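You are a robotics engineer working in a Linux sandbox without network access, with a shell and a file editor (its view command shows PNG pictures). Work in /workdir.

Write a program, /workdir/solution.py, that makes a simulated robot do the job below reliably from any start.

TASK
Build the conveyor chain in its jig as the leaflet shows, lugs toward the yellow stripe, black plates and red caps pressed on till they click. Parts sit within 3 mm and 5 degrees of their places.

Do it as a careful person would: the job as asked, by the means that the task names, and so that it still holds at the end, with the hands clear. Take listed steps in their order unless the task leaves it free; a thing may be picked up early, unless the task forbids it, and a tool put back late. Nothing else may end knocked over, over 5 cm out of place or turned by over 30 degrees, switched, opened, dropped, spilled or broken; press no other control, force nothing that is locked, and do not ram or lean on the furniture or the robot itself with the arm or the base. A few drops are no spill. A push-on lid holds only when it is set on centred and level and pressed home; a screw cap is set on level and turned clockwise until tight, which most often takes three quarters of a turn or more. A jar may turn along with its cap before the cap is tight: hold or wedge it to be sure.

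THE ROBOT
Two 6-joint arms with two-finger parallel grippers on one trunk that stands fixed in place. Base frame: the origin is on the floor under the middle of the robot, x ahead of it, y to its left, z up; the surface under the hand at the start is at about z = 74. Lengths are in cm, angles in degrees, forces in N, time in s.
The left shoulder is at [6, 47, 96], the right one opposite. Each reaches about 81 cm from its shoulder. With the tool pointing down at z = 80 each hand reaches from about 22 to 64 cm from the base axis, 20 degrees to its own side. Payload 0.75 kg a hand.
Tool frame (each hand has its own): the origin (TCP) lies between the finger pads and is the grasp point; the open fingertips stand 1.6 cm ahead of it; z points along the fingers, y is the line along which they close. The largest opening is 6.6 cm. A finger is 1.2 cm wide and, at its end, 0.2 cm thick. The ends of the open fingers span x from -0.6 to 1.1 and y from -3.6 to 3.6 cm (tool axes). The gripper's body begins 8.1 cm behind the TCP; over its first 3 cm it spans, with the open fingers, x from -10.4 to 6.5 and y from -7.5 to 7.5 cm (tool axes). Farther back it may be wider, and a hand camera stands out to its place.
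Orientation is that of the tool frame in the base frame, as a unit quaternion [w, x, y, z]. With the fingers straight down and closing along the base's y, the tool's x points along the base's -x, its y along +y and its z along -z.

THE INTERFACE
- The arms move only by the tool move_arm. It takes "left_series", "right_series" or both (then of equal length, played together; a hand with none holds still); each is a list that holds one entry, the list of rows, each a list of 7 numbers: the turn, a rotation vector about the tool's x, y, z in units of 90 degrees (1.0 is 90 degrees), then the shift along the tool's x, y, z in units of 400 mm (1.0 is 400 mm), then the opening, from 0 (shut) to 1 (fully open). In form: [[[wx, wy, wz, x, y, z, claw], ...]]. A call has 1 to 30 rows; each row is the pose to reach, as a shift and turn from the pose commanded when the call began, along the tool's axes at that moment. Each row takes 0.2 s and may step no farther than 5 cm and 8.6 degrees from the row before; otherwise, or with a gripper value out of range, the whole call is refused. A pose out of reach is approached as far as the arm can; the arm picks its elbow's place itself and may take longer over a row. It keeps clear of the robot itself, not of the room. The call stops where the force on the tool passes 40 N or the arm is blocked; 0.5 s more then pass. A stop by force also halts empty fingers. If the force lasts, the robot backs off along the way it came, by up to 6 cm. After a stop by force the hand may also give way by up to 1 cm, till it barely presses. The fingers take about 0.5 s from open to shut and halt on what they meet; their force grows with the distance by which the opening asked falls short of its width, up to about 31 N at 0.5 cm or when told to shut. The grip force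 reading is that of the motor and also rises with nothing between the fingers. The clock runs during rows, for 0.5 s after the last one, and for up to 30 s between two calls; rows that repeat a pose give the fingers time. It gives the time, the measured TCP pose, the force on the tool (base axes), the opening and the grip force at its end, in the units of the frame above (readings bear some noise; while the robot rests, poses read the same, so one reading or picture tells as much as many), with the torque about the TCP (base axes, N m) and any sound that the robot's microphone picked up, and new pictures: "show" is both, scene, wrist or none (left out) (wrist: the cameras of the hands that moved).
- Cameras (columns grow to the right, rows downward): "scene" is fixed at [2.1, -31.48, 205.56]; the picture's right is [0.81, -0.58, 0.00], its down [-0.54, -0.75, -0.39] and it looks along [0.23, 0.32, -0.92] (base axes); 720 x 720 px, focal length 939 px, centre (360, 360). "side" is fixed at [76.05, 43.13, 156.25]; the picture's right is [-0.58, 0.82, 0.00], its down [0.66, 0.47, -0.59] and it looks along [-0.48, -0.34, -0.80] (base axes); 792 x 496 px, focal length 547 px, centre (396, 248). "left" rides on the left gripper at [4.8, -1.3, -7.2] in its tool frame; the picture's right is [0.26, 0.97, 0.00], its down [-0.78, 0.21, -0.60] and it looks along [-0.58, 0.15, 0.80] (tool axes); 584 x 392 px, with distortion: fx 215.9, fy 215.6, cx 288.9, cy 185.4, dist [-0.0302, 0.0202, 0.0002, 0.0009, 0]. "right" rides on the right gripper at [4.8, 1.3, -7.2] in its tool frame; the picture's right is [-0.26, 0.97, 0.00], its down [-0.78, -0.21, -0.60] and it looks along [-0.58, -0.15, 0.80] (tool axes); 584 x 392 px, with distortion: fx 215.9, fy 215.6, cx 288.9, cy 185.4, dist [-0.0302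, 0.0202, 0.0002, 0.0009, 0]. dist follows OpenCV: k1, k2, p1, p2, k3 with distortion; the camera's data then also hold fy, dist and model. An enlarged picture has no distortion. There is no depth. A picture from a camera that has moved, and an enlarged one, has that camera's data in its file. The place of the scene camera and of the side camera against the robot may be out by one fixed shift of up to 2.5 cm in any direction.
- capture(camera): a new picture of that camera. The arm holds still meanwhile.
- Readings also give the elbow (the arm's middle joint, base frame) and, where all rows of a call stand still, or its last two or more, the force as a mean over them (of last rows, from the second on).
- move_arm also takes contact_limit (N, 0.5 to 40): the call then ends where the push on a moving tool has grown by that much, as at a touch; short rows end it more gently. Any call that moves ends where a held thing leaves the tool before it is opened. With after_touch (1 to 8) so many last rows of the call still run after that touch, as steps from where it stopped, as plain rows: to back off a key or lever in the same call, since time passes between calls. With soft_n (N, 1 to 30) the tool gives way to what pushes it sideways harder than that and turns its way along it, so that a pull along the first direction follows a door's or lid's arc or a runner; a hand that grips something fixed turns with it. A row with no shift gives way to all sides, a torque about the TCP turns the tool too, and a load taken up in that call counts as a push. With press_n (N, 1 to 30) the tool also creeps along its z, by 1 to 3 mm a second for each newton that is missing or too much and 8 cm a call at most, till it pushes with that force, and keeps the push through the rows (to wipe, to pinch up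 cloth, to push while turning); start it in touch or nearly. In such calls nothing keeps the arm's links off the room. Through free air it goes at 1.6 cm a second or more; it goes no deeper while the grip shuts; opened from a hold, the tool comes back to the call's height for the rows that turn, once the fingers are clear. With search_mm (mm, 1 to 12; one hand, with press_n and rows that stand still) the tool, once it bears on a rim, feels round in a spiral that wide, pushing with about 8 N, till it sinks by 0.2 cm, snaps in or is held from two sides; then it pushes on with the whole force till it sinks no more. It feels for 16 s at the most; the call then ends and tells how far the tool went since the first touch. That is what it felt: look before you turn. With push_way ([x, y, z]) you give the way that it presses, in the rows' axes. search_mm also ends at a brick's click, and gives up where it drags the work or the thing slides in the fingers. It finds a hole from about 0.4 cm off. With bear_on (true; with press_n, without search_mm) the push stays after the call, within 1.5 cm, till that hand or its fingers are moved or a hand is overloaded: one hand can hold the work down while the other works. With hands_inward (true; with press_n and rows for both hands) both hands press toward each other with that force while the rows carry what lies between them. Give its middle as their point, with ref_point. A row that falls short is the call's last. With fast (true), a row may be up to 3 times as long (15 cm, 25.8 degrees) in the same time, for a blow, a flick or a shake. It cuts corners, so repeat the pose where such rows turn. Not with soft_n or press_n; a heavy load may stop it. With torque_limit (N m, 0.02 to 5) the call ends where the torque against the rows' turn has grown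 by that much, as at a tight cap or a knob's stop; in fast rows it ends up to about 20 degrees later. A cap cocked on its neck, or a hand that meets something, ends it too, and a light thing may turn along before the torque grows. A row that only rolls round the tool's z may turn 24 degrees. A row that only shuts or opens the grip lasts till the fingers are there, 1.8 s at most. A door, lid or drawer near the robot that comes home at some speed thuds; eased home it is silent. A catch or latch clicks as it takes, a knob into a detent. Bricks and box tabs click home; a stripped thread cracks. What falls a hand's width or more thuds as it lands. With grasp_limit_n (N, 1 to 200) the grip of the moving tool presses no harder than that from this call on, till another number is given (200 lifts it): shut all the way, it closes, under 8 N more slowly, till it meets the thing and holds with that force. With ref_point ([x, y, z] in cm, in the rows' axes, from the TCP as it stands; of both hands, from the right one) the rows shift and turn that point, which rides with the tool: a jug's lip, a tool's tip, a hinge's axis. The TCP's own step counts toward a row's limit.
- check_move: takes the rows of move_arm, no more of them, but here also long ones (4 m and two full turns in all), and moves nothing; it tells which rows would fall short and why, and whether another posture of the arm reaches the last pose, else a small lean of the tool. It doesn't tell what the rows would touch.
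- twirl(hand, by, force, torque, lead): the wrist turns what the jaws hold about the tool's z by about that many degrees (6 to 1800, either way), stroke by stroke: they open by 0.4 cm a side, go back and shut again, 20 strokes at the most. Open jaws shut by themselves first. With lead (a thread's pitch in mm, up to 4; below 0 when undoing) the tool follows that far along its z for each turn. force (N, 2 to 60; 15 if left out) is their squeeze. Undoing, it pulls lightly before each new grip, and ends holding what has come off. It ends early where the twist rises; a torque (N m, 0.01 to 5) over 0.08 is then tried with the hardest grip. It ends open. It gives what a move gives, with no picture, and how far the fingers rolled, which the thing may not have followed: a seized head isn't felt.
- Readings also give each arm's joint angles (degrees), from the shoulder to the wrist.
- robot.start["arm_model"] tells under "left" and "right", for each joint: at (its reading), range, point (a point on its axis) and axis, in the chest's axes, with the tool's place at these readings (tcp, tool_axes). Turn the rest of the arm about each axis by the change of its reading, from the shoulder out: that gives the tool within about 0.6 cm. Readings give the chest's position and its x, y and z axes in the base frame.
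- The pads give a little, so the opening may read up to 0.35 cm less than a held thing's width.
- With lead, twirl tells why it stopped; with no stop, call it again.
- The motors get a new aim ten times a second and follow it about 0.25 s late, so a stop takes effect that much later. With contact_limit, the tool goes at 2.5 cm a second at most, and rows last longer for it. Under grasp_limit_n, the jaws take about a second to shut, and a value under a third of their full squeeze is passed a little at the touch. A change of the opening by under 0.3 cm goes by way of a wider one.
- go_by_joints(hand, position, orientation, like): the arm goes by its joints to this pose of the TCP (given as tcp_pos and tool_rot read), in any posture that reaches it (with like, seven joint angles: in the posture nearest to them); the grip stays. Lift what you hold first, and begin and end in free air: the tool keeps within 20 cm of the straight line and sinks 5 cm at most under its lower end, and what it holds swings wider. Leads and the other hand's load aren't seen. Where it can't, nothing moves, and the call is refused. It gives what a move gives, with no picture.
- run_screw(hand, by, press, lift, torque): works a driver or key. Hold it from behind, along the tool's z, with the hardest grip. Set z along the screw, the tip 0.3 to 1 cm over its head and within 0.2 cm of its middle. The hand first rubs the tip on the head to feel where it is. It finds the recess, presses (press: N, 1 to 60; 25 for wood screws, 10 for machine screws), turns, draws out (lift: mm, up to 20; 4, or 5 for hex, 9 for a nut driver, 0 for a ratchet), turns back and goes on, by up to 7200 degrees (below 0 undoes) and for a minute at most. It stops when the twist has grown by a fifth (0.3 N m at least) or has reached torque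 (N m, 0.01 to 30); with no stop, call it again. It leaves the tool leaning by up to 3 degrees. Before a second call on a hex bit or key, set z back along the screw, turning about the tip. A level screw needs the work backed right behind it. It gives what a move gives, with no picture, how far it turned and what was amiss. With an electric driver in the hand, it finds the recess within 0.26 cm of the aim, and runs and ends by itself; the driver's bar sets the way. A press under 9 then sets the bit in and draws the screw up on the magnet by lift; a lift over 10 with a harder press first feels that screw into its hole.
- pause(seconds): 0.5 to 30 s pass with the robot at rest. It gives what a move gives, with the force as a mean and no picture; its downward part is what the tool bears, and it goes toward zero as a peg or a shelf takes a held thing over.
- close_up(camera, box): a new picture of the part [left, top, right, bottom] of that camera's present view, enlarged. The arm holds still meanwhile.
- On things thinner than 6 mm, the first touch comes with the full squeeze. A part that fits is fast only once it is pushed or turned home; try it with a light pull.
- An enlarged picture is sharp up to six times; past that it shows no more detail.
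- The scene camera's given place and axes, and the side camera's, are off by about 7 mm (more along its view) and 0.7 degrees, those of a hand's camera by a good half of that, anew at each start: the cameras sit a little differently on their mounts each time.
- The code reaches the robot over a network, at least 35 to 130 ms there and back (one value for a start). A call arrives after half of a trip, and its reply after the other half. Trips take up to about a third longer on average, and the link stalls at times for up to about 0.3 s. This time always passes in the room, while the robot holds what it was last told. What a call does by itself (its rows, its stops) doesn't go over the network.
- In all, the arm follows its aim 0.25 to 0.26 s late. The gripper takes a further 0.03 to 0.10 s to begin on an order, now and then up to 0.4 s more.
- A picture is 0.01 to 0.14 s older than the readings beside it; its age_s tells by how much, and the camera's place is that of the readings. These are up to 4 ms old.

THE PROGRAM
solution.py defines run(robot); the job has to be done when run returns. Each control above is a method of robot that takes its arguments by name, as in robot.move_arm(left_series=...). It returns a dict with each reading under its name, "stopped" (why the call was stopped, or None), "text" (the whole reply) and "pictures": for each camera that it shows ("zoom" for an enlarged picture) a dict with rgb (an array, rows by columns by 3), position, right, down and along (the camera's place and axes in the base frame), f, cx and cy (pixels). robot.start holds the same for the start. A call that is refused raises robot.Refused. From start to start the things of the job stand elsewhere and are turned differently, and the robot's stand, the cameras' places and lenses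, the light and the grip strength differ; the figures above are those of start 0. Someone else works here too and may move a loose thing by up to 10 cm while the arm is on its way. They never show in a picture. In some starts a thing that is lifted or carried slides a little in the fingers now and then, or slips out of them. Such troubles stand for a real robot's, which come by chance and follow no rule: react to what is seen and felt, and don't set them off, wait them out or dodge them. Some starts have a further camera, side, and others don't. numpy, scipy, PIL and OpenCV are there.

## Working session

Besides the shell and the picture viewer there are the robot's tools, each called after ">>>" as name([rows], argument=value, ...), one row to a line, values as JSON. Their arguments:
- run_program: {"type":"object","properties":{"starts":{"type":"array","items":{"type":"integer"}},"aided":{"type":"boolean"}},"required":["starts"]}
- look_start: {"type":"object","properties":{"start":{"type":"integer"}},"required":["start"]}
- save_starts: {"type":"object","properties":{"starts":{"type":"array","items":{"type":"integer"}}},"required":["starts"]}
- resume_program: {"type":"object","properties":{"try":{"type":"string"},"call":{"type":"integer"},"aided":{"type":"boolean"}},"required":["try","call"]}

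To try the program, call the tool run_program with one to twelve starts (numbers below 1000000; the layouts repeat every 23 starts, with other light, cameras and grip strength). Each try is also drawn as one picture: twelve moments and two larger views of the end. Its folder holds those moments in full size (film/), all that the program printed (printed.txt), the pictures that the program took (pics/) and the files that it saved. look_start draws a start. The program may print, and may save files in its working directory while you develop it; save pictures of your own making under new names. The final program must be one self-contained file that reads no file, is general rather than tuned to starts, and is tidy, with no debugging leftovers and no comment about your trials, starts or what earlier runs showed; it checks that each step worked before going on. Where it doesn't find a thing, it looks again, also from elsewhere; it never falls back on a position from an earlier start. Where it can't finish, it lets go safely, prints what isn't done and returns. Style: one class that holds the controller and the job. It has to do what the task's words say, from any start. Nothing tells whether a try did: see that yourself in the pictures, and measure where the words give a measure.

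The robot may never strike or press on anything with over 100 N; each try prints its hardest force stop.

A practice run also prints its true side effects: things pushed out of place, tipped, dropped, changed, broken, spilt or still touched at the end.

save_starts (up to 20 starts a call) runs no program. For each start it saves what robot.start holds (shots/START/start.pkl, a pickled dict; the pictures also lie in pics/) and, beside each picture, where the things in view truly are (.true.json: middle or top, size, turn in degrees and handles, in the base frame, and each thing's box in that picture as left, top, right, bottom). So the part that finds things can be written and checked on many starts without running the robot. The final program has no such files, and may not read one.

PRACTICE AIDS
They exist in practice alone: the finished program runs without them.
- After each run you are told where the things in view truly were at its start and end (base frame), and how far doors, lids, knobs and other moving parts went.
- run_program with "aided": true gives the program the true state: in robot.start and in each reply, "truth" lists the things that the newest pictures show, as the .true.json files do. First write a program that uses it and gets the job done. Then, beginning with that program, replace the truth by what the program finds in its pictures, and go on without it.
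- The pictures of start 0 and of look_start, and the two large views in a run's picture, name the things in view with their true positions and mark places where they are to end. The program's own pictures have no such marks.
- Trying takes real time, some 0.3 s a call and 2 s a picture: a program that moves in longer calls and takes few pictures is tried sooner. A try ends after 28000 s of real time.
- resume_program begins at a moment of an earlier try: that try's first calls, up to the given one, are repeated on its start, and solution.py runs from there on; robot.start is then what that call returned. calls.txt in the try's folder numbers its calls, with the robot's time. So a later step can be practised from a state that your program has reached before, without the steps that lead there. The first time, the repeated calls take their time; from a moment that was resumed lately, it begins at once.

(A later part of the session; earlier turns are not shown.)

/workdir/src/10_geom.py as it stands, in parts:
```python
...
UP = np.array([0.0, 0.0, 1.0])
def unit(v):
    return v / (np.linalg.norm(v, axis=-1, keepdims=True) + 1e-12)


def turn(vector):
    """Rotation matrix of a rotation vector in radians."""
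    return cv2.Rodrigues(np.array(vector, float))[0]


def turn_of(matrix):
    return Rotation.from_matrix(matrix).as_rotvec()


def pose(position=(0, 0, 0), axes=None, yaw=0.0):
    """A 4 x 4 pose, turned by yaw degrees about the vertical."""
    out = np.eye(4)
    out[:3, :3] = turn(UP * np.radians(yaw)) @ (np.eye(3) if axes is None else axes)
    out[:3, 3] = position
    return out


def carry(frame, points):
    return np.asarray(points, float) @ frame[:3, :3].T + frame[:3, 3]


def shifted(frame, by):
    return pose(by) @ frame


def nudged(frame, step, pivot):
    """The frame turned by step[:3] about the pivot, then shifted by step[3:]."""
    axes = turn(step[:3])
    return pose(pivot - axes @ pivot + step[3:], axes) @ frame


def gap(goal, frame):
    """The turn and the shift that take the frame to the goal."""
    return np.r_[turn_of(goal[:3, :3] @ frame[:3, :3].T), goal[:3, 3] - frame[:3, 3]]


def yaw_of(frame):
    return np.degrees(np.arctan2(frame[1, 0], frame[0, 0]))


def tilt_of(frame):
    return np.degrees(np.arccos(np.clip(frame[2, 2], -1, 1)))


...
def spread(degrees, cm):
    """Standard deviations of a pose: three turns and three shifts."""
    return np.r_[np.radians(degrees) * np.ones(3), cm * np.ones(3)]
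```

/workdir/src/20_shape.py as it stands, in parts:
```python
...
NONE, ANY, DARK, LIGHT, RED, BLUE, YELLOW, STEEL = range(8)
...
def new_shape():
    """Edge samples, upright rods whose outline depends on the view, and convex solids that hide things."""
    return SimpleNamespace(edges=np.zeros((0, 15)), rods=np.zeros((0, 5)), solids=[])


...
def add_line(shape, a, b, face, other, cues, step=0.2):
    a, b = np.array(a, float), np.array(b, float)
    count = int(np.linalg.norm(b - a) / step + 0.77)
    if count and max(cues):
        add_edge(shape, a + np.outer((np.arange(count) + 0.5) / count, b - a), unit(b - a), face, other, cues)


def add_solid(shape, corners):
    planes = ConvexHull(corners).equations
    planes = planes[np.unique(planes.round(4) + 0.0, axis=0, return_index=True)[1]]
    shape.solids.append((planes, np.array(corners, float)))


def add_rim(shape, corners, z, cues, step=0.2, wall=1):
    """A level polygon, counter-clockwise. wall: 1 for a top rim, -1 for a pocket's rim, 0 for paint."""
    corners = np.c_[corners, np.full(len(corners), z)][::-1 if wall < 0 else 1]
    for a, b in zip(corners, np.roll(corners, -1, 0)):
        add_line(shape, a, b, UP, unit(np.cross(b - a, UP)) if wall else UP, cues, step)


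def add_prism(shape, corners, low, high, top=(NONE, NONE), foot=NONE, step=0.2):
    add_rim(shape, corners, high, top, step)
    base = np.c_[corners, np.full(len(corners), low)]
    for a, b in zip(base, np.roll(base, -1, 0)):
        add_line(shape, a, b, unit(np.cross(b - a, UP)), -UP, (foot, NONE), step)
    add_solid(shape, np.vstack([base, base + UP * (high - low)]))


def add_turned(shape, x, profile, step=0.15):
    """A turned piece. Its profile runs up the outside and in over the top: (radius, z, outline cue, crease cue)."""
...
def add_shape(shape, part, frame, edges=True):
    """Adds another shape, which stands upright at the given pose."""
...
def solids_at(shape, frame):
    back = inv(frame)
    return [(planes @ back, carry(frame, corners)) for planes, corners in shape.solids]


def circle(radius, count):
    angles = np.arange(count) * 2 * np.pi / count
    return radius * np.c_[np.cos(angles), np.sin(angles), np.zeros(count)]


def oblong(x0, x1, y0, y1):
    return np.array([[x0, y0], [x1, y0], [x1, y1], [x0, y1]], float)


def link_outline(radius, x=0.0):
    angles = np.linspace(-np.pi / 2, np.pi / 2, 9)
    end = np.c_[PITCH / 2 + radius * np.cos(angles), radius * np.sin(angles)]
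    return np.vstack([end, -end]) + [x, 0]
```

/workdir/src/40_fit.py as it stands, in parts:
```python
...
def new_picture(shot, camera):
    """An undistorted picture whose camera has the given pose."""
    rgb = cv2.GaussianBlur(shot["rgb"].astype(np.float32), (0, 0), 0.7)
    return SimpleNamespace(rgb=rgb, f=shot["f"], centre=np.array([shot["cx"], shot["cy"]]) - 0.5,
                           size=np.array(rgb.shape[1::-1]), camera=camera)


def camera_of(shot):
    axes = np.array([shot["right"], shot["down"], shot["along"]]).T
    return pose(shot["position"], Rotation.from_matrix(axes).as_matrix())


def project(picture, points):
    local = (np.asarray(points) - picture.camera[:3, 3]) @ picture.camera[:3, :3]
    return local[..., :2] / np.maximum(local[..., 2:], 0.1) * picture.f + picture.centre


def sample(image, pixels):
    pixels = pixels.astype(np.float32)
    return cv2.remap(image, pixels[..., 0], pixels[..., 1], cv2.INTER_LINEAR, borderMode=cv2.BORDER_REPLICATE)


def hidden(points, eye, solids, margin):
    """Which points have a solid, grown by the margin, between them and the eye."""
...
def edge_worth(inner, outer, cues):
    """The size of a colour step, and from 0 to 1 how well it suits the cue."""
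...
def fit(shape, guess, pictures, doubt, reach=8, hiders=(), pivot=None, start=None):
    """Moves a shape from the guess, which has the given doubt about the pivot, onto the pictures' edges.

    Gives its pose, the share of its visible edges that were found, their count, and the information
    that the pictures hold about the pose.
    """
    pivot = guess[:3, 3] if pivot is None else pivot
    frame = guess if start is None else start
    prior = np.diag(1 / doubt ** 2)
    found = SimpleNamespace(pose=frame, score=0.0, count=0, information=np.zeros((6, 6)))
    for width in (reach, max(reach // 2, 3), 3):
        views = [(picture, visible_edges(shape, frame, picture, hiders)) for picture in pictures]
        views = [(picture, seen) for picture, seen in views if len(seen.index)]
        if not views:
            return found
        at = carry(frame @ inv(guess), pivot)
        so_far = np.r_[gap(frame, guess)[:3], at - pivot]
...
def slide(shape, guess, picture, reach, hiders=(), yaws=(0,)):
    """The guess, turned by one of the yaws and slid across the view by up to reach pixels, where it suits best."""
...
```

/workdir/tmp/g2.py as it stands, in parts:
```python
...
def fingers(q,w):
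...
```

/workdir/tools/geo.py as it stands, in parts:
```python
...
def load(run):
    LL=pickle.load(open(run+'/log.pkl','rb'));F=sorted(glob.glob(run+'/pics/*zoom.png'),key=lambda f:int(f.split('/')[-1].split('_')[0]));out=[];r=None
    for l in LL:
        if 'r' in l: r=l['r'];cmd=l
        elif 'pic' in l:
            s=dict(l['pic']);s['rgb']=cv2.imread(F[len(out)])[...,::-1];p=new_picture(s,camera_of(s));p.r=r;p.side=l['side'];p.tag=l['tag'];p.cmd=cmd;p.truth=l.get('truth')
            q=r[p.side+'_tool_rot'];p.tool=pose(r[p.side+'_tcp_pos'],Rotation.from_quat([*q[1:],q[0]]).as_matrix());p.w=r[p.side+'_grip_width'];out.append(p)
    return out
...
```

View /workdir/tmp/a.jpg

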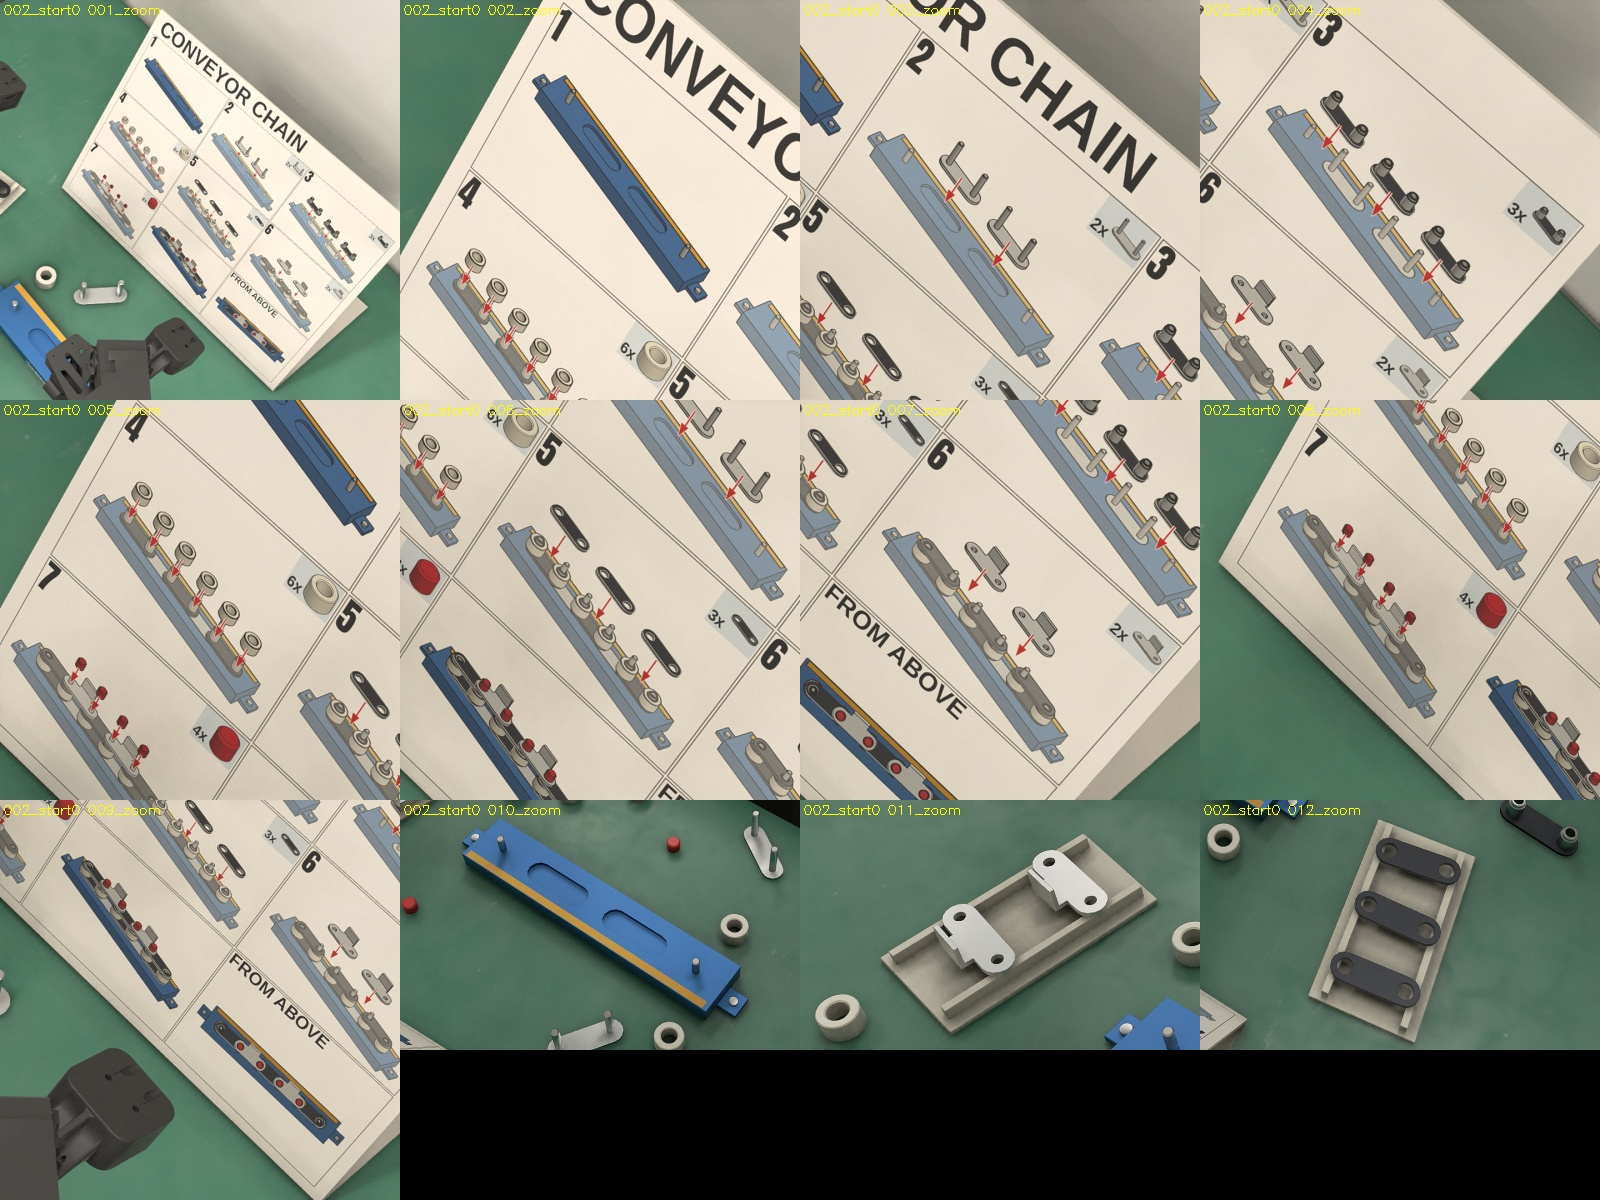

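```bash
cd /workdir && python3 -c "
import pickle,numpy as np
np.set_printoptions(suppress=True,linewidth=200,precision=3)
s=pickle.load(open('shots/0/start.pkl','rb'))
for sd in('left','right'):
  m=s['arm_model'][sd]
  for k,v in m.items(): print(k,v)
print([k for k in s]); print({k:v for k,v in s['pictures']['left'].items() if k!='rgb'})
for i in range(20):
  s=pickle.load(open('shots/%d/start.pkl'%i,'rb'));print(i,s['chest position'],s['arm_model']['left']['point'][1],s['left_tcp_pos'],s['right_tcp_pos'],np.round(s['pictures']['scene']['position']))
"; cat runs/004_start0/pics/011_zoom.json
```

```text
at [39.54, 2.95, 0.0, 88.15, 0.11, 89.84, 39.34]
range [[-175.0, 175.0], [-104.0, 70.0], [0.0, 0.0], [2.0, 178.0], [-175.0, 175.0], [-105.0, 126.0], [-175.0, 175.0]]
point [[6.0, 47.0, -4.8], [6.0, 47.0, 0.0], [6.0, 47.0, 0.0], [11.78, 42.23, 29.65], [27.2, 29.5, 29.27], [34.91, 23.14, 29.07], [34.76, 23.23, 18.6]]
axis [[0.0, 0.0, -1.0], [0.6366, 0.7712, 0.0], [0.0, 0.0, 0.0], [0.6366, 0.7712, 0.0], [-0.7711, 0.6364, 0.0193], [0.6365, 0.7712, -0.0019], [0.0139, -0.0091, 0.9999]]
slides [False, False, False, False, False, False, False]
tcp [34.64, 23.32, 9.1]
tool_axes [[-0.9999, 0.0026, 0.0132], [0.0027, 1.0, 0.009], [-0.0131, 0.0091, -0.9999]]
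at [54.23, 27.3, 0.0, 69.68, 0.01, 84.01, 53.94]
range [[-175.0, 175.0], [-104.0, 70.0], [0.0, 0.0], [2.0, 178.0], [-175.0, 175.0], [-105.0, 126.0], [-175.0, 175.0]]
point [[6.0, -47.0, -4.81], [6.0, -47.0, 0.0], [6.0, -47.0, 0.0], [17.14, -31.54, 23.93], [28.74, -15.43, 21.49], [34.54, -7.38, 20.28], [34.43, -7.53, 9.81]]
axis [[0.0, 0.0, 1.0], [-0.8114, 0.5845, 0.0], [0.0, 0.0, 0.0], [-0.8114, 0.5845, 0.0], [0.5802, 0.8053, -0.1216], [-0.8113, 0.5846, 0.0002], [-0.0104, -0.014, -0.9998]]
slides [False, False, False, False, False, False, False]
tcp [34.34, -7.66, 0.31]
tool_axes [[-0.9999, -0.0041, 0.0097], [-0.0043, 0.9999, -0.014], [-0.0096, -0.014, -0.9999]]
['stopped', 'text', 'time_s', 'left_tcp_pos', 'left_tool_rot', 'left_wrist_force', 'left_moment', 'left_grip_width', 'left_grip_force', 'left_joint angles', 'left_elbow', 'right_tcp_pos', 'right_tool_rot', 'right_wrist_force', 'right_moment', 'right_grip_width', 'right_grip_force', 'right_joint angles', 'right_elbow', 'chest position', 'chest axes', 'pictures', 'arm_model']
{'position': array([ 29.84,  22.03, 112.4 ]), 'right': array([-0.253,  0.967,  0.012]), 'down': array([0.784, 0.198, 0.589]), 'along': array([ 0.567,  0.159, -0.808]), 'f': 215.9, 'cx': 288.9, 'cy': 185.4, 'fy': 215.6, 'dist': array([-0.03 ,  0.02 ,  0.   ,  0.001,  0.   ]), 'model': 'radial', 'age_s': 0.049}
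0 [-0.02, 0.0, 96.01] [6.0, 47.0, 0.0] [34.63, 23.32, 105.11] [34.36, -7.66, 96.32] [  2. -31. 206.]
1 [-0.01, 0.0, 96.01] [6.0, 47.0, 0.0] [29.14, 35.46, 109.51] [28.73, 2.04, 96.2] [  7. -18. 212.]
2 [0.01, 0.0, 95.99] [6.0, 47.0, 0.0] [31.47, 16.18, 108.14] [34.22, -8.26, 98.63] [ 74. -29. 164.]
3 [-0.0, -0.0, 96.01] [6.0, 47.0, 0.0] [33.85, 24.46, 104.17] [28.17, -6.05, 106.23] [ 60.   3. 182.]
4 [0.03, -0.0, 96.0] [6.0, 47.0, 0.0] [27.85, 7.73, 105.11] [39.8, -25.67, 104.36] [ 38.  30. 179.]
5 [-0.01, -0.0, 95.99] [6.0, 47.0, 0.0] [33.59, 24.9, 107.07] [35.16, -1.29, 96.19] [ 69. -87. 155.]
6 [0.0, 0.01, 96.0] [6.0, 47.0, 0.0] [41.56, 35.82, 107.02] [35.21, -0.17, 96.14] [ 60.   6. 218.]
7 [0.0, -0.0, 95.99] [6.0, 47.0, 0.0] [34.4, 23.62, 107.46] [34.83, -5.23, 96.19] [ 15.  -1. 180.]
8 [-0.01, -0.01, 96.0] [6.0, 47.0, 0.0] [42.04, 34.2, 101.74] [35.23, 0.04, 96.12] [ -0. -15. 212.]
9 [-0.0, 0.01, 96.0] [6.0, 47.0, 0.0] [35.15, 22.56, 107.88] [34.26, -8.18, 101.62] [ 18. -77. 126.]
10 [-0.0, 0.01, 96.0] [6.0, 47.0, 0.0] [42.42, 36.49, 102.99] [28.39, -5.46, 105.79] [ 21.  -5. 182.]
11 [0.01, 0.01, 95.99] [6.0, 47.0, 0.0] [33.9, 24.37, 108.25] [28.42, -4.71, 105.89] [ 11. -10. 180.]
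12 [0.0, -0.0, 96.0] [6.0, 47.0, 0.0] [33.09, 35.1, 100.52] [35.0, -3.57, 96.24] [ 72. -37. 158.]
13 [0.0, 0.01, 95.99] [6.0, 47.0, 0.0] [36.86, 19.46, 100.64] [34.81, -5.24, 98.35] [ 44.  21. 213.]
14 [0.01, -0.01, 95.99] [6.0, 47.0, 0.0] [30.43, 18.03, 107.01] [27.86, -7.5, 106.79] [ 69.  38. 212.]
15 [-0.01, -0.0, 96.0] [6.0, 47.0, 0.0] [32.54, 29.98, 101.09] [35.12, -2.61, 98.85] [ -5.  32. 210.]
16 [-0.0, 0.01, 96.0] [6.0, 47.0, 0.0] [32.09, 14.7, 105.55] [36.59, -20.09, 102.86] [-21. -46. 142.]
17 [-0.0, 0.0, 95.99] [6.0, 47.0, 0.0] [39.15, 14.25, 96.35] [32.85, -12.86, 99.66] [ 19.   8. 186.]
18 [0.02, 0.01, 96.0] [6.0, 47.0, 0.0] [33.23, 31.19, 99.02] [34.37, -7.58, 102.72] [  3. -29. 209.]
19 [0.01, 0.01, 96.0] [6.0, 47.0, 0.0] [35.86, 21.41, 106.42] [32.17, -14.5, 100.38] [ 24. -21. 176.]
{"position": [16.97, 19.18, 88.95], "right": [0.4345, 0.8966, -0.0848], "down": [0.526, -0.1762, 0.8321], "along": [0.7311, -0.4061, -0.5482], "f": 530.3, "cx": 297.2, "cy": 431.8, "age_s": 0.029}
```

```bash
cd /workdir && python3 - <<'E'
import re
s=open('src/10_geom.py').read()
s=s.replace('''    """Standard deviations of a pose: three turns and three shifts."""
    return np.r_[np.radians(degrees) * np.ones(3), cm * np.ones(3)]''','''    """The covariance of a pose whose three turns and three shifts have these deviations."""
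    return np.diag(np.r_[np.radians(degrees) * np.ones(3), cm * np.ones(3)] ** 2)''').replace('np.linalg.norm','norm')
open('src/10_geom.py','w').write(s)
s=open('src/40_fit.py').read()
s=s.replace("prior = np.diag(1 / doubt ** 2)","prior = inv(doubt)").replace('np.linalg.norm','norm')
open('src/40_fit.py','w').write(s)
s=open('src/20_shape.py').read().replace('np.linalg.norm','norm');open('src/20_shape.py','w').write(s)
E
cat > src/00_head.py <<'E'
"""Builds the conveyor chain in its jig. Lengths are in cm."""
from types import SimpleNamespace

import cv2
import numpy as np
from numpy.linalg import inv, norm
from scipy.spatial import ConvexHull
from scipy.spatial.transform import Rotation

TABLE = 74.0
WORK_AREA = np.array([[17.0, -50.0], [80.0, 62.0]])
PITCH = 5.08
SHEET = 0.4
JIG_HEIGHT = 2.0
FULL_OPENING = 6.6
FINGERTIP = 1.6
EDGE_NOISE = 1.5


E
cat > src/30_parts.py <<'E'
# ---------------------------------------------------------------- the things of the job

ENDS = (-PITCH / 2, PITCH / 2)
OUTLINE = link_outline(1.195)


def pin_link_shape():
    shape = new_shape()
    add_prism(shape, OUTLINE, 0, SHEET, (LIGHT, LIGHT))
    for x in ENDS:
        add_turned(shape, x, [(0.39, SHEET, NONE, NONE), (0.39, 4.01, ANY, ANY), (0.3, 4.1, NONE, NONE),
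                              (0, 4.1, NONE, NONE)])
    return shape


def bush_link_shape():
    shape = new_shape()
    add_prism(shape, OUTLINE, 0, SHEET, (DARK, NONE), DARK)
    for x in ENDS:
        add_turned(shape, x, [(0.742, SHEET, NONE, NONE), (0.742, 1.95, ANY, LIGHT), (0.63, 2.01, NONE, NONE),
                              (0.63, 2.32, LIGHT, LIGHT), (0.57, 2.39, NONE, NONE), (0.47, 2.39, NONE, NONE),
                              (0.42, 2.32, LIGHT, LIGHT), (0.42, 0, NONE, NONE)])
    return shape


def roller_shape():
    shape = new_shape()
    add_turned(shape, 0, [(1.43, 0.095, LIGHT, NONE), (1.43, 1.505, LIGHT, LIGHT), (1.335, 1.6, NONE, NONE),
                          (0.872, 1.6, NONE, NONE), (0.772, 1.49, LIGHT, LIGHT), (0.772, 0, NONE, NONE)])
    return shape


def black_plate_shape():
    shape = new_shape()
    add_prism(shape, OUTLINE, 0, SHEET, (DARK, NONE), DARK)
    for x in ENDS:
        add_rim(shape, circle(0.675, 24)[:, :2] + [x, 0], SHEET, (DARK, NONE), wall=-1)
    return shape


def lug_plate_shape():
    shape = new_shape()
    add_prism(shape, OUTLINE, 0, SHEET, (ANY, ANY))
    for x in ENDS:
        add_rim(shape, circle(0.428, 24)[:, :2] + [x, 0], SHEET, (ANY, ANY), wall=-1)
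    add_prism(shape, oblong(-1.38, 1.38, 1.0, 2.18), 0, SHEET + 0.03)
    add_prism(shape, oblong(-1.38, 1.38, 1.85, 2.18), 0, 1.98, (ANY, ANY))
    add_line(shape, (1.38, 1.25, SHEET), (1.38, 1.85, SHEET), UP, (1, 0, 0), (ANY, ANY))
    add_line(shape, (-1.38, 1.85, SHEET), (-1.38, 1.25, SHEET), UP, (-1, 0, 0), (ANY, ANY))
    return shape


def cap_shape():
    shape = new_shape()
    add_turned(shape, 0, [(0.75, 0, RED, NONE), (0.75, 1.01, RED, ANY), (0.6, 1.17, RED, NONE),
                          (0, 1.17, NONE, NONE)], 0.08)
    return shape


def jig_shape():
    """Its origin is the middle of its top, and the stripe lies toward +y."""
    shape = new_shape()
    add_prism(shape, oblong(-16, 16, -2.975, 2.975), -JIG_HEIGHT, 0, (BLUE, NONE), BLUE, 0.4)
    shape.edges = shape.edges[(shape.edges[:, 1] < 2) | (shape.edges[:, 2] < -0.5)]
    add_rim(shape, oblong(-15.54, 15.54, 2.1, 2.958), 0.01, (YELLOW, YELLOW), 0.3, wall=0)
    for side in (-1, 1):
        add_rim(shape, link_outline(1.26, side * PITCH), 0, (ANY, ANY), wall=-1)
        add_turned(shape, side * 2.5 * PITCH, [(0.385, 0, NONE, NONE), (0.385, 1.92, ANY, ANY),
                                               (0.3, 2.0, NONE, NONE), (0, 2.0, NONE, NONE)])
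        add_prism(shape, side * oblong(15, 18.18, -1.17, 1.17), -JIG_HEIGHT, 0.45 - JIG_HEIGHT, (BLUE, NONE), BLUE, 0.3)
    return shape


def tray_shape():
    shape = new_shape()
    add_prism(shape, oblong(-8, 8, -4.23, 4.23), 0, 0.4, (LIGHT, NONE), LIGHT, 0.3)
    for side in (-1, 1):
        add_prism(shape, side * oblong(-7.5, 7.5, 2.75, 3.35), 0.4, 1.4)
    return shape


def finger_point(width, side, across, outer, rise):
    """A point of a finger, `rise` above its tip; across runs from -1 to 1, outer from 0 (the pad) to 1."""
    return np.array([across * (0.501 + 0.277 * rise) - 0.081 * rise,
                     side * (width / 2 + 0.1 * rise + outer * (0.165 + 0.352 * rise)), FINGERTIP - rise])


def fingers_shape(width):
    shape = new_shape()
    ring = ((-1, 0), (1, 0), (1, 1), (-1, 1))
    for side in (-1, 1):
        tip, middle, root = (np.array([finger_point(width, side, *corner, rise) for corner in ring[::side]])
                             for rise in (0, 3.8, 7.1))
        add_solid(shape, np.vstack([tip, root]))
        faces = unit(np.cross(middle - tip, np.roll(tip, -1, 0) - tip))
        for k in range(4):
            add_line(shape, tip[k], middle[k], faces[k], faces[k - 1], (DARK, NONE), 0.1)
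            add_line(shape, tip[k - 1], tip[k], UP, faces[k - 1], (DARK, NONE), 0.06)
    return shape


E
cat > src/45_search.py <<'E'
# ---------------------------------------------------------------- searching pictures for outlines

def new_template(height, scale, period, *rims):
    """Level outlines, each (corners, cue), to be sought at that many pixels a cm and at all turns in a period."""
    shape = new_shape()
    for corners, cue in rims:
        add_rim(shape, corners, 0, (cue, cue), 6 / scale)
    points = shape.edges[:, :3] * scale
    radius = norm(points, axis=1).max()
    yaws = np.linspace(0, period, int(np.radians(period) * radius / 2.5) + 1, endpoint=False)
    return SimpleNamespace(height=height, scale=scale, yaws=yaws, points=points, margin=int(radius) + 2,
                           normals=np.degrees(np.arctan2(shape.edges[:, 10], shape.edges[:, 9])),
                           cues=shape.edges[:, 12].astype(int))


def search(template, picture, area, least):
    """The likely poses of an outline within an area of the table, best first, as (score, pose)."""
    ticks = [np.arange(low, high, 1 / template.scale) for low, high in area.T]
    pixels = project(picture, np.stack(np.broadcast_arrays(ticks[0][:, None], ticks[1], TABLE + template.height), -1))
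    in_view = ((pixels > 0) & (pixels < picture.size - 1)).all(-1)
    plan = cv2.GaussianBlur(sample(picture.rgb, pixels), (0, 0), 0.7)
    grid = np.indices(in_view.shape)[::-1].transpose(1, 2, 0)
    maps = {}
    for sector, across in enumerate(circle(1.2, 12)[:, 1::-1]):
        for cue in set(template.cues):
            maps[sector, cue] = edge_worth(sample(plan, grid - across), sample(plan, grid + across), cue)
    strongest = np.max([size for size, _ in maps.values()], axis=0) + 1e-6
    for key, (size, worth) in maps.items():
        worth = (worth * np.clip(size / strongest * 4 - 2.5, 0, 1) * in_view).astype(np.float32)
        maps[key] = np.pad(cv2.GaussianBlur(cv2.dilate(worth, np.ones((3, 3))), (0, 0), 1.0), template.margin)
    best, best_yaw = np.zeros((2, *in_view.shape), np.float32)
    for yaw in template.yaws:
        total = np.zeros_like(best)
        spots = np.rint(carry(pose(yaw=yaw), template.points)).astype(int) + template.margin
        for (row, column, _), normal, cue in zip(spots, template.normals, template.cues):
            total += maps[round((normal + yaw) / 30) % 12, cue][row:row + len(ticks[0]), column:column + len(ticks[1])]
        best_yaw[total > best] = yaw
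        best = np.maximum(best, total)
    best /= len(template.points)
    found = []
    while best.max() > least and len(found) < 12:
        row, column = np.unravel_index(best.argmax(), best.shape)
        found.append((best.max(), pose((ticks[0][row], ticks[1][column], TABLE), yaw=best_yaw[row, column])))
        cv2.circle(best, (int(column), int(row)), 12, 0, -1)
    return found


E
cat > src/50_arm.py <<'E'
# ---------------------------------------------------------------- arm geometry

DOWN = np.diag([-1.0, 1.0, -1.0])
JOINT_AXES = np.eye(3)[[2, 1, 1, 2, 1, 2]]
JOINT_LIMITS = np.array([[-120, -12, 19, -120, 18, -168], [120, 78, 150, 120, 120, 168]])
JOINT_STIFFNESS = np.array([43.0, 265, 227, 10, 37, 10]) * 100 * np.pi / 180
JOINT_FRICTION = np.array([0.15, 0.85, 0.15, 0.1, 0.0, 0.1])
JOINT_LAG = np.array([0.0, -0.8, 0.45, 0.0, -0.35, 0.0])

# How the fingers' true pose differs from the readings: joint offsets, an offset at the tool,
# a shift of the shoulder, and a rest that changes as the arm moves.
OFFSETS, AT_TOOL, AT_BASE, REST = slice(0, 6), slice(6, 12), slice(12, 15), slice(15, 21)
ERROR_SPREAD = np.r_[np.radians([3, 1, 1, 2.5, 2, 2.5]), np.radians([0.4] * 3), [0.15] * 3, 2.5, 2.5, 1.5,
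                     np.radians([0.3] * 3), [0.15] * 3]


def read_tool(reply, side):
    return pose(reply[side + "_tcp_pos"], Rotation.from_quat(np.roll(reply[side + "_tool_rot"], -1)).as_matrix())


def new_arm(side, start):
    model = start["arm_model"][side]
    points = np.array([model["point"][k] for k in (1, 3, 5)] + [model["tcp"]])
    upper, fore, hand = norm(np.diff(points, axis=0), axis=1)
    arm = SimpleNamespace(side=side, sign=np.sign(points[0, 1]), shoulder=points[0] + start["chest position"],
                          lengths=(0, upper, fore, 0, hand, 0), aim=read_tool(start, side), lag=JOINT_LAG.copy(),
                          opening=FULL_OPENING, width=start[side + "_grip_width"], held=None, mount=None, eye=None,
                          errors=np.zeros(len(ERROR_SPREAD)), doubt=np.diag(ERROR_SPREAD ** 2), parked=False)
    arm.errors[AT_TOOL][3] = 0.3
    arm.joints = joints_at(arm, arm.aim)
    return arm


def tool_at(arm, joints):
    frame = pose(arm.shoulder)
    for axis, angle, length in zip(JOINT_AXES, np.radians(joints), arm.lengths):
        frame[:3, :3] = frame[:3, :3] @ turn(axis * angle)
        frame[:3, 3] += frame[:3, 2] * length
    return frame


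def joints_at(arm, tools):
    """Joint angles in degrees for one or many tool poses. Out of reach the elbow is straight."""
    _, upper, fore, _, hand, _ = arm.lengths
    x, y, z = (tools[..., :3, 3] - hand * tools[..., :3, 2] - arm.shoulder).reshape(-1, 3).T
    waist = np.arctan2(y, x)
    elbow = np.arccos(np.clip((x * x + y * y + z * z - upper ** 2 - fore ** 2) / (2 * upper * fore), -1, 1))
    shoulder = np.arctan2(np.hypot(x, y), z) - np.arctan2(fore * np.sin(elbow), upper + fore * np.cos(elbow))
    forearm = Rotation.from_euler("ZY", np.c_[waist, shoulder + elbow]).as_matrix()
    wrist = (forearm.transpose(0, 2, 1) @ tools[..., :3, :3].reshape(-1, 3, 3)).transpose(1, 2, 0)
    angles = np.c_[waist, shoulder, elbow, np.arctan2(wrist[1, 2], wrist[0, 2]),
                   np.arccos(np.clip(wrist[2, 2], -1, 1)), np.arctan2(wrist[2, 1], -wrist[2, 0])]
    return np.degrees(angles).reshape(*tools.shape[:-2], 6)


def true_tool(arm, errors=None):
    """Where the fingers are, by the joint readings and what is known of their errors."""
    errors = arm.errors if errors is None else errors
    tool = tool_at(arm, arm.joints + np.degrees(errors[OFFSETS])) @ nudged(np.eye(4), errors[AT_TOOL], np.zeros(3))
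    return shifted(nudged(tool, errors[REST], tool[:3, 3]), errors[AT_BASE])


def joints_for(arm, tools):
    """The joint readings at which the fingers truly have these poses."""
    tools = np.array(tools)
    tools[..., :3, 3] -= arm.errors[AT_BASE] + arm.errors[REST][3:]
    tools[..., :3, :3] = turn(-arm.errors[REST][:3]) @ tools[..., :3, :3]
    tools = tools @ inv(nudged(np.eye(4), arm.errors[AT_TOOL], np.zeros(3)))
    return joints_at(arm, tools) - np.degrees(arm.errors[OFFSETS])


def error_rates(arm):
    """How the fingers turn and shift with each of the errors."""
    tool = true_tool(arm)
    return np.array([gap(true_tool(arm, arm.errors + step), tool) for step in np.eye(len(arm.errors)) * 1e-4]).T * 1e4


def learn(arm, tool, information):
    """Kalman update of the errors from the fingers' pose as a picture gave it."""
    rates = error_rates(arm)
    before = rates @ arm.doubt @ rates.T
    gain = arm.doubt @ rates.T @ inv(before)
    for _ in range(3):
        arm.errors += gain @ gap(tool, true_tool(arm))
    arm.doubt -= gain @ (before - inv(inv(before) + information)) @ gain.T


def forget(arm, way):
    """Lets the local rest of the errors fade after the joints have gone that many degrees."""
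    keep = np.ones(len(arm.errors))
    keep[REST] = np.exp(-(way + 0.5) / 30)
    arm.errors *= keep
    arm.doubt = arm.doubt * np.outer(keep, keep) + np.diag((1 - keep ** 2) * ERROR_SPREAD ** 2)


def line(start, goal):
    """Poses along the straight way from start to goal."""
    step = gap(goal, start)
    count = int(max(norm(step[3:]), np.degrees(norm(step[:3])) / 3)) + 1
    return [nudged(start, step * (k + 1) / count, start[:3, 3]) for k in range(count)]


E
cat > src/60_class.py <<'E'
# ---------------------------------------------------------------- the robot at work

CARRY_LEVEL = TABLE + 12.5
JIG = jig_shape()
JIG_TEMPLATE = new_template(JIG_HEIGHT, 3, 360, (oblong(-16, 16, -2.975, 2.1), BLUE),
                            (oblong(-15.54, 15.54, 2.1, 2.958), YELLOW))


class ChainBuilder:
    """Finds the parts with the hand cameras and sets them into the jig one by one."""

    def __init__(self, robot):
        self.robot = robot
        self.arms = [new_arm(side, robot.start) for side in ("left", "right")]
        self.jig = None
        self.clicks = 0
        self.loose = []
        self.built = []

    # ------------------------------------------------------------ moving

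    def send(self, arm, aims):
        """Plays the commanded poses as rows and takes the readings at their end."""
        steps = [inv(arm.aim) @ aim for aim in aims]
        rows = [np.r_[turn_of(step[:3, :3]) * 2 / np.pi, step[:3, 3] / 40, arm.opening / FULL_OPENING].tolist()
                for step in steps]
        reply = self.robot.move_arm(**{arm.side + "_series": [rows]})
        joints = joints_at(arm, read_tool(reply, arm.side))
        forget(arm, norm(joints - arm.joints))
        arm.aim, arm.joints, arm.width = aims[-1], joints, reply[arm.side + "_grip_width"]
        self.clicks += "click" in reply["text"]
        if reply["stopped"] or "out of reach" in reply["text"]:
            arm.aim = tool_at(arm, joints + arm.lag)
            raise RuntimeError(f"the {arm.side} arm stopped: {reply['stopped'] or 'out of reach'}")

    def drive(self, arm, commands, pace=4.0):
        """Runs through the commanded joint angles at about `pace` cm a row."""
        commands = np.vstack([joints_at(arm, arm.aim), commands])
        aims = [tool_at(arm, joints) for joints in commands]
        steps = np.array([gap(after, before) for before, after in zip(aims, aims[1:])])
        rows = np.maximum(norm(steps[:, 3:], axis=1) / pace, np.degrees(norm(steps[:, :3], axis=1)) / 7.5)
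        marks = np.r_[0, np.cumsum(rows + 1e-6)]
        ticks = np.linspace(0, marks[-1], int(marks[-1]) + 2)[1:]
        aims = [tool_at(arm, joints) for joints in np.array([np.interp(ticks, marks, one) for one in commands.T]).T]
        for first in range(0, len(aims), 23):
            self.send(arm, aims[first:first + 23])

    def follow(self, arm, path, pace=4.0, push=0.0):
        """Goes along true poses, with each joint led by its friction, and ends pushing down with `push` N."""
        wanted = joints_for(arm, path)
        if (wanted[:, 2] < 9).any():
            raise RuntimeError(f"the {arm.side} arm cannot reach that far")
        ways = np.diff(np.vstack([arm.joints, wanted]), axis=0)
        commands = wanted + arm.lag + JOINT_FRICTION * np.clip(ways / 0.15, -1, 1)
        if push:
            commands = np.vstack([commands, commands[-1] - push * error_rates(arm)[5, OFFSETS] / JOINT_STIFFNESS])
        self.drive(arm, commands, pace)
        return wanted[-1] - arm.joints

    def move(self, arm, goal, pace=2.0, push=0.0):
        return self.follow(arm, line(true_tool(arm), goal), pace, push)

    def settle(self, arm, goal, within=0.06, tries=8):
        """Works the hand onto a pose in free air, and learns how far the joints trail their commands."""
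        for _ in range(tries):
            miss = gap(goal, true_tool(arm))
            if norm(miss * [2, 2, 2, 1, 1, 0.5]) < within:
                return
            short = self.move(arm, goal)
            if norm(miss[3:]) < 1.5:
                arm.lag += 0.35 * np.clip(short, -1, 1)

    def travel(self, arm, goal):
        """Goes up, swings over everything on the table and comes down to the goal."""
        for other in self.arms:
            if other is not arm:
                self.park(other)
        arm.parked = False
        self.swing(arm, goal)

    def swing(self, arm, goal):
        here = true_tool(arm)
        up, over = (shifted(end, UP * max(CARRY_LEVEL - end[2, 3], 0)) for end in (here, goal))
        shares = np.linspace(0, 1, 25)[1:]
        first, last = joints_at(arm, np.array([up, over]))
        across = [tool_at(arm, first + (last - first) * share) for share in shares]
        for tool, share in zip(across, shares):
            tool[2, 3] = up[2, 3] + (over[2, 3] - up[2, 3]) * share
        rise = line(here, up) if up[2, 3] > here[2, 3] else []
        fall = line(over, goal) if over[2, 3] > goal[2, 3] else []
        self.follow(arm, rise + across + fall)

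    def park(self, arm):
        if not arm.parked:
            self.swing(arm, pose((32, 40 * arm.sign, TABLE + 24), DOWN))
            arm.parked = True

    def set_opening(self, arm, opening):
        opening = float(np.clip(opening, 0, FULL_OPENING))
        if opening != arm.opening:
            arm.opening = opening
            self.send(arm, [arm.aim])

    # ------------------------------------------------------------ looking

    def snap(self, arm, box):
        """An enlarged picture from a hand's camera, with the camera where it is believed to be."""
        shot = self.robot.close_up(camera=arm.side, box=[int(edge) for edge in box])["pictures"]["zoom"]
        if arm.mount is None:
            arm.mount = inv(tool_at(arm, arm.joints)) @ camera_of(shot)
            arm.eye = shifted(arm.mount, -arm.errors[AT_TOOL][3:])
        arm.joints = joints_at(arm, camera_of(shot) @ inv(arm.mount))
        return new_picture(shot, true_tool(arm) @ arm.eye)

    def look(self, arm, points, margin=0.0):
        """A picture that holds the given points, with a margin in cm around them."""
        whole = new_picture(self.robot.start["pictures"][arm.side], true_tool(arm) @ arm.eye)
        pixels = project(whole, np.reshape(points, (-1, 1, 3)) + circle(margin, 8)).reshape(-1, 2)
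        low = np.clip(pixels.min(0), 0, whole.size - 40)
        return self.snap(arm, [*low, *np.clip(pixels.max(0), low + 40, whole.size)])

    def in_hand(self, arm):
        """The solids of a hand and of what it holds."""
        tool = true_tool(arm)
        solids = solids_at(fingers_shape(arm.width), tool)
        return solids + (solids_at(arm.held.kind.shape, tool @ arm.held.grip) if arm.held else [])

    def find_fingers(self, arm):
        """Learns where the camera sits against the fingers."""
        corners = [finger_point(4, side, 0, 1, rise) for side in (-1, 1) for rise in (-1, 3.5)]
        guess, doubt = np.eye(4), spread(0.3, 0.4)
        for opening in (1.5, 4.0):
            self.set_opening(arm, opening)
            picture = self.look(arm, carry(true_tool(arm), corners), 0.5)
            picture.camera = arm.eye
            shape = fingers_shape(arm.width)
            found = fit(shape, guess, [picture], doubt, 20, start=slide(shape, guess, picture, picture.f / 9))
            if found.score < 0.6:
                return False
            guess, doubt = found.pose, inv(inv(doubt) + found.information)
        arm.eye = inv(guess) @ arm.eye
        return True

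    def assembly(self):
        """The jig with all that is built in it, as one shape."""
        shape = new_shape()
        add_shape(shape, JIG, np.eye(4))
        for part in self.built:
            add_shape(shape, part.kind.shape, inv(self.jig) @ part.pose)
        return shape

    def locate(self, arm, picture):
        """Corrects the belief about the arm from a picture of the jig; tells whether the jig was made out."""
        shape, hiders, tool, rates = self.assembly(), self.in_hand(arm), true_tool(arm), error_rates(arm)
        doubt = rates @ arm.doubt @ rates.T
        found = fit(shape, self.jig, [picture], doubt, 12, hiders, tool[:3, 3])
        if found.score < 0.6:
            start = slide(shape, self.jig, picture, picture.f / 8, hiders, (-4, -2, 0, 2, 4))
            start = fit(shape, self.jig, [picture], doubt * 4, 24, hiders, tool[:3, 3], start).pose
            again = fit(shape, self.jig, [picture], doubt, 8, hiders, tool[:3, 3], start)
            found = max(found, again, key=lambda one: one.score)
        if found.score < 0.42:
            return False
        learn(arm, self.jig @ inv(found.pose) @ tool, found.information)
        picture.camera = true_tool(arm) @ arm.eye
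        return True

    def look_at_jig(self, arm):
        return self.locate(arm, self.look(arm, carry(self.jig, [(-16, 0, 0), (16, 0, 0)]), 5))

    def view_pose(self, arm, spot, height, yaw):
        """A pose from which a spot on the table shows clear of the fingers; it leans where the spot is far."""
        for lean in range(0, 50, 5):
            tool = pose((*spot, TABLE), yaw=yaw) @ pose(axes=DOWN @ turn((0, -np.radians(lean), 0)))
            tool = tool @ pose((0.35 * height - 2, 0, -height))
            tool[2, 3] = TABLE + height
            if joints_for(arm, tool)[2] > 35:
                break
        return tool

    def find_jig(self, arm):
        for spot in ((44, 6), (44, -14), (44, 26), (58, 6)):
            self.travel(arm, self.view_pose(arm, spot, 24, 0))
            picture = self.look(arm, (*spot, TABLE), 26)
            for _, guess in search(JIG_TEMPLATE, picture, WORK_AREA, 0.3)[:3]:
                guess = shifted(guess, UP * JIG_HEIGHT)
                found = fit(JIG, guess, [picture], spread(3, 2), 16, self.in_hand(arm))
                found = fit(JIG, found.pose, [picture], spread(3, 2), 8, self.in_hand(arm))
                if found.score > 0.45:
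                    if self.jig is None:
                        self.jig = pose(guess[:3, 3], yaw=yaw_of(found.pose))
                    learn(arm, self.jig @ inv(found.pose) @ true_tool(arm), inv(spread(1, 0.5)))
                    return
        raise RuntimeError("the jig was not found")

    def calibrate(self, arm):
        """Learns the arm's errors by looking at the jig from several sides."""
        for spot in ((42, 30), (50, 18), (38, 6)):
            self.travel(arm, self.view_pose(arm, (spot[0], spot[1] * arm.sign), 14, 0))
            if self.find_fingers(arm):
                break
        else:
            raise RuntimeError(f"the {arm.side} fingers were not made out")
        self.set_opening(arm, FULL_OPENING)
        self.find_jig(arm)
        for along, height, yaw in ((4, 18, 0), (10, 13, 40), (8, 13, -30), (4, 13, -90), (8, 13, -150), (-4, 13, -60)):
            spot = self.jig[:2, 3] + (0, along * arm.sign)
            self.travel(arm, self.view_pose(arm, spot, height, yaw * arm.sign))
            self.look_at_jig(arm)

E
cat > tmp/job1.py <<'E'
    def work(self):
        for arm in self.arms[::-1]:
            self.calibrate(arm)
            print(arm.side, np.degrees(arm.errors[:9]).round(2), arm.errors[9:15].round(2))
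            for spot in ((33, 12), (57, 12), (57, 38), (36, 40)):
                spot = (spot[0], spot[1] * arm.sign + 6)
                self.travel(arm, self.view_pose(arm, spot, 20, 0))
                self.look(arm, np.array([[-15, -15, 0], [-15, 15, 0], [15, 15, 0], [15, -15, 0]]) + (*spot, TABLE))


def run(robot):
    ChainBuilder(robot).work()
E
cat > tools/dev.py <<'E'


# ======== development hooks (not part of the final program)
import pickle, time, traceback, sys, copy
np.set_printoptions(suppress=True, linewidth=200, precision=2)
LOG = []; TXT = open('log.txt', 'w'); STATE = dict(n=0, t=0, t0=time.time())
def dbg(*a): print('[%d]' % STATE['n'], *a, file=TXT, flush=True)
def fmt(T): return '(%.2f %.2f %.2f y%.1f t%.1f)' % (*T[:3, 3], yaw_of(T), tilt_of(T))
def fg(g): return '<%.1f %.1f %.1f | %.2f %.2f %.2f>' % (*np.degrees(g[:3]), *g[3:])
def who(k=2):
    f = sys._getframe(k); out = []
    while f and len(out) < 5:
        if f.f_code.co_name not in ('send', 'drive', 'follow', 'snap', 'look', 'call', 'w', '_snap', '_send'): out.append(f.f_code.co_name)
        f = f.f_back
    return '<'.join(out[:3])
class Spy:
    def __init__(s, r): s.r = r; s.start = r.start; s.Refused = r.Refused
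    def __getattr__(s, name):
        def call(**k):
            STATE['n'] += 1
            r = getattr(s.r, name)(**k); STATE['last'] = r; STATE['t'] = r.get('time_s', STATE['t'])
            if name == 'move_arm':
                odd = {a: b for a, b in r.items() if a not in s.start and 'mean force' not in a and a != 'truth'}
                if odd or r['stopped']: dbg('REPLY', r['stopped'], odd)
            return r
        return call
_fit = fit
def fit(shape, guess, pictures, doubt, *a, **k):
    f = _fit(shape, guess, pictures, doubt, *a, **k); n = getattr(pictures[0], 'n', -1)
    name = next((q.name for q in globals().get('KINDS', []) if q.shape is shape), 'jig' if len(shape.edges) > 600 else 'other')
    LOG.append(dict(what='fit', n=n, name=name, guess=guess, pose=f.pose, score=f.score, count=f.count, camera=pictures[0].camera.copy(), who=who()))
    dbg('  fit', name, who(), 's=%.2f n=%d' % (f.score, f.count), fmt(f.pose), fg(gap(f.pose, guess)))
    return f
__snap, __send = ChainBuilder.snap, ChainBuilder.send
def _snap(self, arm, box):
    p = __snap(self, arm, box); p.n = STATE['n']
    LOG.append(dict(what='pic', n=p.n, side=arm.side, camera=p.camera.copy(), f=p.f, centre=p.centre, joints=arm.joints, width=arm.width, eye=arm.eye, jig=self.jig, who=who(), errors=arm.errors.copy(), truth=STATE['last'].get('truth')))
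    return p
def _send(self, arm, aims, **k):
    q0 = arm.joints
    try: return __send(self, arm, aims, **k)
    finally:
        r = STATE['last']; c = joints_at(arm, aims[-1])
        LOG.append(dict(what='move', n=STATE['n'], side=arm.side, q0=q0, q=arm.joints, c=c, rows=len(aims), lag=arm.lag.copy(), who=who(), tool=true_tool(arm), F=r.get(arm.side + '_wrist_force'), t=STATE['t']))
        dbg(arm.side[0], who(), len(aims), fmt(true_tool(arm) @ pose(axes=DOWN)), 'lag', (c - arm.joints).round(1), 'F', r.get(arm.side + '_wrist_force'), 'w', arm.width)
ChainBuilder.snap, ChainBuilder.send = _snap, _send
def run(robot):
    job = ChainBuilder(Spy(robot))
    try: job.work()
    except Exception: print(traceback.format_exc()[-900:])
    finally:
        pickle.dump(LOG, open('log.pkl', 'wb')); print('calls', STATE['n'], 'sim %.0f real %.0f cpu %.0f' % (STATE['t'], time.time() - STATE['t0'], time.process_time()))
E
cat src/{00,10,20,30,40,45,50,60}_*.py tmp/job1.py tools/dev.py > solution.py
cat > tmp/t1.py <<'E'
exec(open('/workdir/solution.py').read())
s=pickle.load(open('/workdir/shots/0/start.pkl','rb'))
for sd in('left','right'):
    a=new_arm(sd,s);print(a.joints,s[sd+'_joint angles'],gap(tool_at(a,a.joints),a.aim))
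    a.errors=np.random.randn(21)*ERROR_SPREAD;print(joints_for(a,true_tool(a))-a.joints)
f=fingers_shape(2);e=f.edges;print(len(e),(np.cross(e[:,3:6],e[:,6:9])*e[:,9:12]).sum(1).min(), hidden(e[:,:3]+.05*e[:,6:9],np.array([0,0,100.]),f.solids,0).mean(),len(JIG.edges))
p=new_picture(s['pictures']['side'],camera_of(s['pictures']['side']));t=time.time();print([(a,fmt(b)) for a,b in search(JIG_TEMPLATE,p,WORK_AREA,.2)[:3]],time.time()-t)
B=ChainBuilder(SimpleNamespace(start=s))
for a in B.arms:
  for spot,h,y in [((44,6),24,0),((57,12*a.sign+6),20,0),((36,40*a.sign+6),20,0),((42,30*a.sign),14,0)]+[((44,6+al*a.sign),h,y*a.sign) for al,h,y in((4, 18, 0), (10, 13, 40), (8, 13, -30), (4, 13, -90), (8, 13, -150), (-4, 13, -60))]:
    T=B.view_pose(a,spot,h,y);print(fmt(T@pose(axes=DOWN)),joints_for(a,T).round())
E
cd tmp && python3 t1.py
```

```text
[-39.49  14.19  76.92  -0.15  89.8  -39.26] [39.5, 3.0, 0.0, 88.2, 0.1, 89.8, 39.3] [ 0.  0.  0.  0.  0. -0.]
[ 0. -0.  0.  0. -0.  0.]
[54.2  38.58 58.38 -0.01 84.03 53.97] [54.2, 27.3, 0.0, 69.7, 0.0, 84.0, 53.9] [ 0. -0.  0. -0.  0.  0.]
[ 0. -0.  0.  0. -0.  0.]
414 0.9112382379369034 0.0 894
[(np.float32(0.9061606), '(40.00 5.33 74.00 y-91.5 t0.0)'), (np.float32(0.76500714), '(40.00 1.00 74.00 y-91.5 t0.0)'), (np.float32(0.7553211), '(40.00 9.67 74.00 y-91.5 t0.0)')] 0.5166351795196533
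(37.60 6.00 98.00 y0.0 t0.0) [-52.  46.  43.   0.  91. -52.]
(52.00 18.00 94.00 y0.0 t0.0) [-32.  54.  37.   0.  90. -32.]
(31.00 46.00 94.00 y0.0 t0.0) [ -2.  -4. 118.   0.  65.  -2.]
(39.10 30.00 88.00 y0.0 t0.0) [-27.  23.  99.   0.  58. -27.]
(39.70 10.00 92.00 y0.0 t0.0) [-47.  43.  59.   0.  78. -47.]
(42.05 14.36 87.00 y40.0 t0.0) [-42.  43.  69.   0.  68. -82.]
(41.79 15.28 87.00 y-30.0 t0.0) [-41.  42.  71.   0.  67. -11.]
(44.00 12.55 87.00 y-90.0 t0.0) [-42.  49.  59.   0.  72.  48.]
(46.21 15.28 87.00 y-150.0 t0.0) [-39.  48.  61.   0.  71. 111.]
(42.73 4.21 87.00 y-60.0 t0.0) [-49.  62.  35.   0.  83.  11.]
(26.46 6.00 98.00 y0.0 t30.0) [ 79.  52.  37. -29.  85.  79.]
(46.99 -6.00 94.00 y0.0 t15.0) [ 49.  54.  38. -11.  79.  50.]
(31.00 -34.00 94.00 y0.0 t0.0) [ 27.   2. 113.   0.  65.  27.]
(39.10 -30.00 88.00 y0.0 t0.0) [27. 23. 99.  0. 58. 27.]
(35.19 2.00 92.00 y0.0 t15.0) [ 64.  54.  41. -14.  79.  66.]
(35.58 3.07 87.00 y-40.0 t45.0) [ 72.  85.   0. -44. 109. 103.]
(40.82 -3.84 87.00 y30.0 t5.0) [52. 55. 49. -2. 72. 22.]
(44.00 -2.77 87.00 y90.0 t10.0) [ 47.  59.  40.   7.  73. -44.]
(53.52 -7.50 87.00 y150.0 t45.0) [  29.   86.    0.   42.  115. -110.]
(40.58 4.07 87.00 y60.0 t20.0) [55. 58. 45.  2. 58. -5.]
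```

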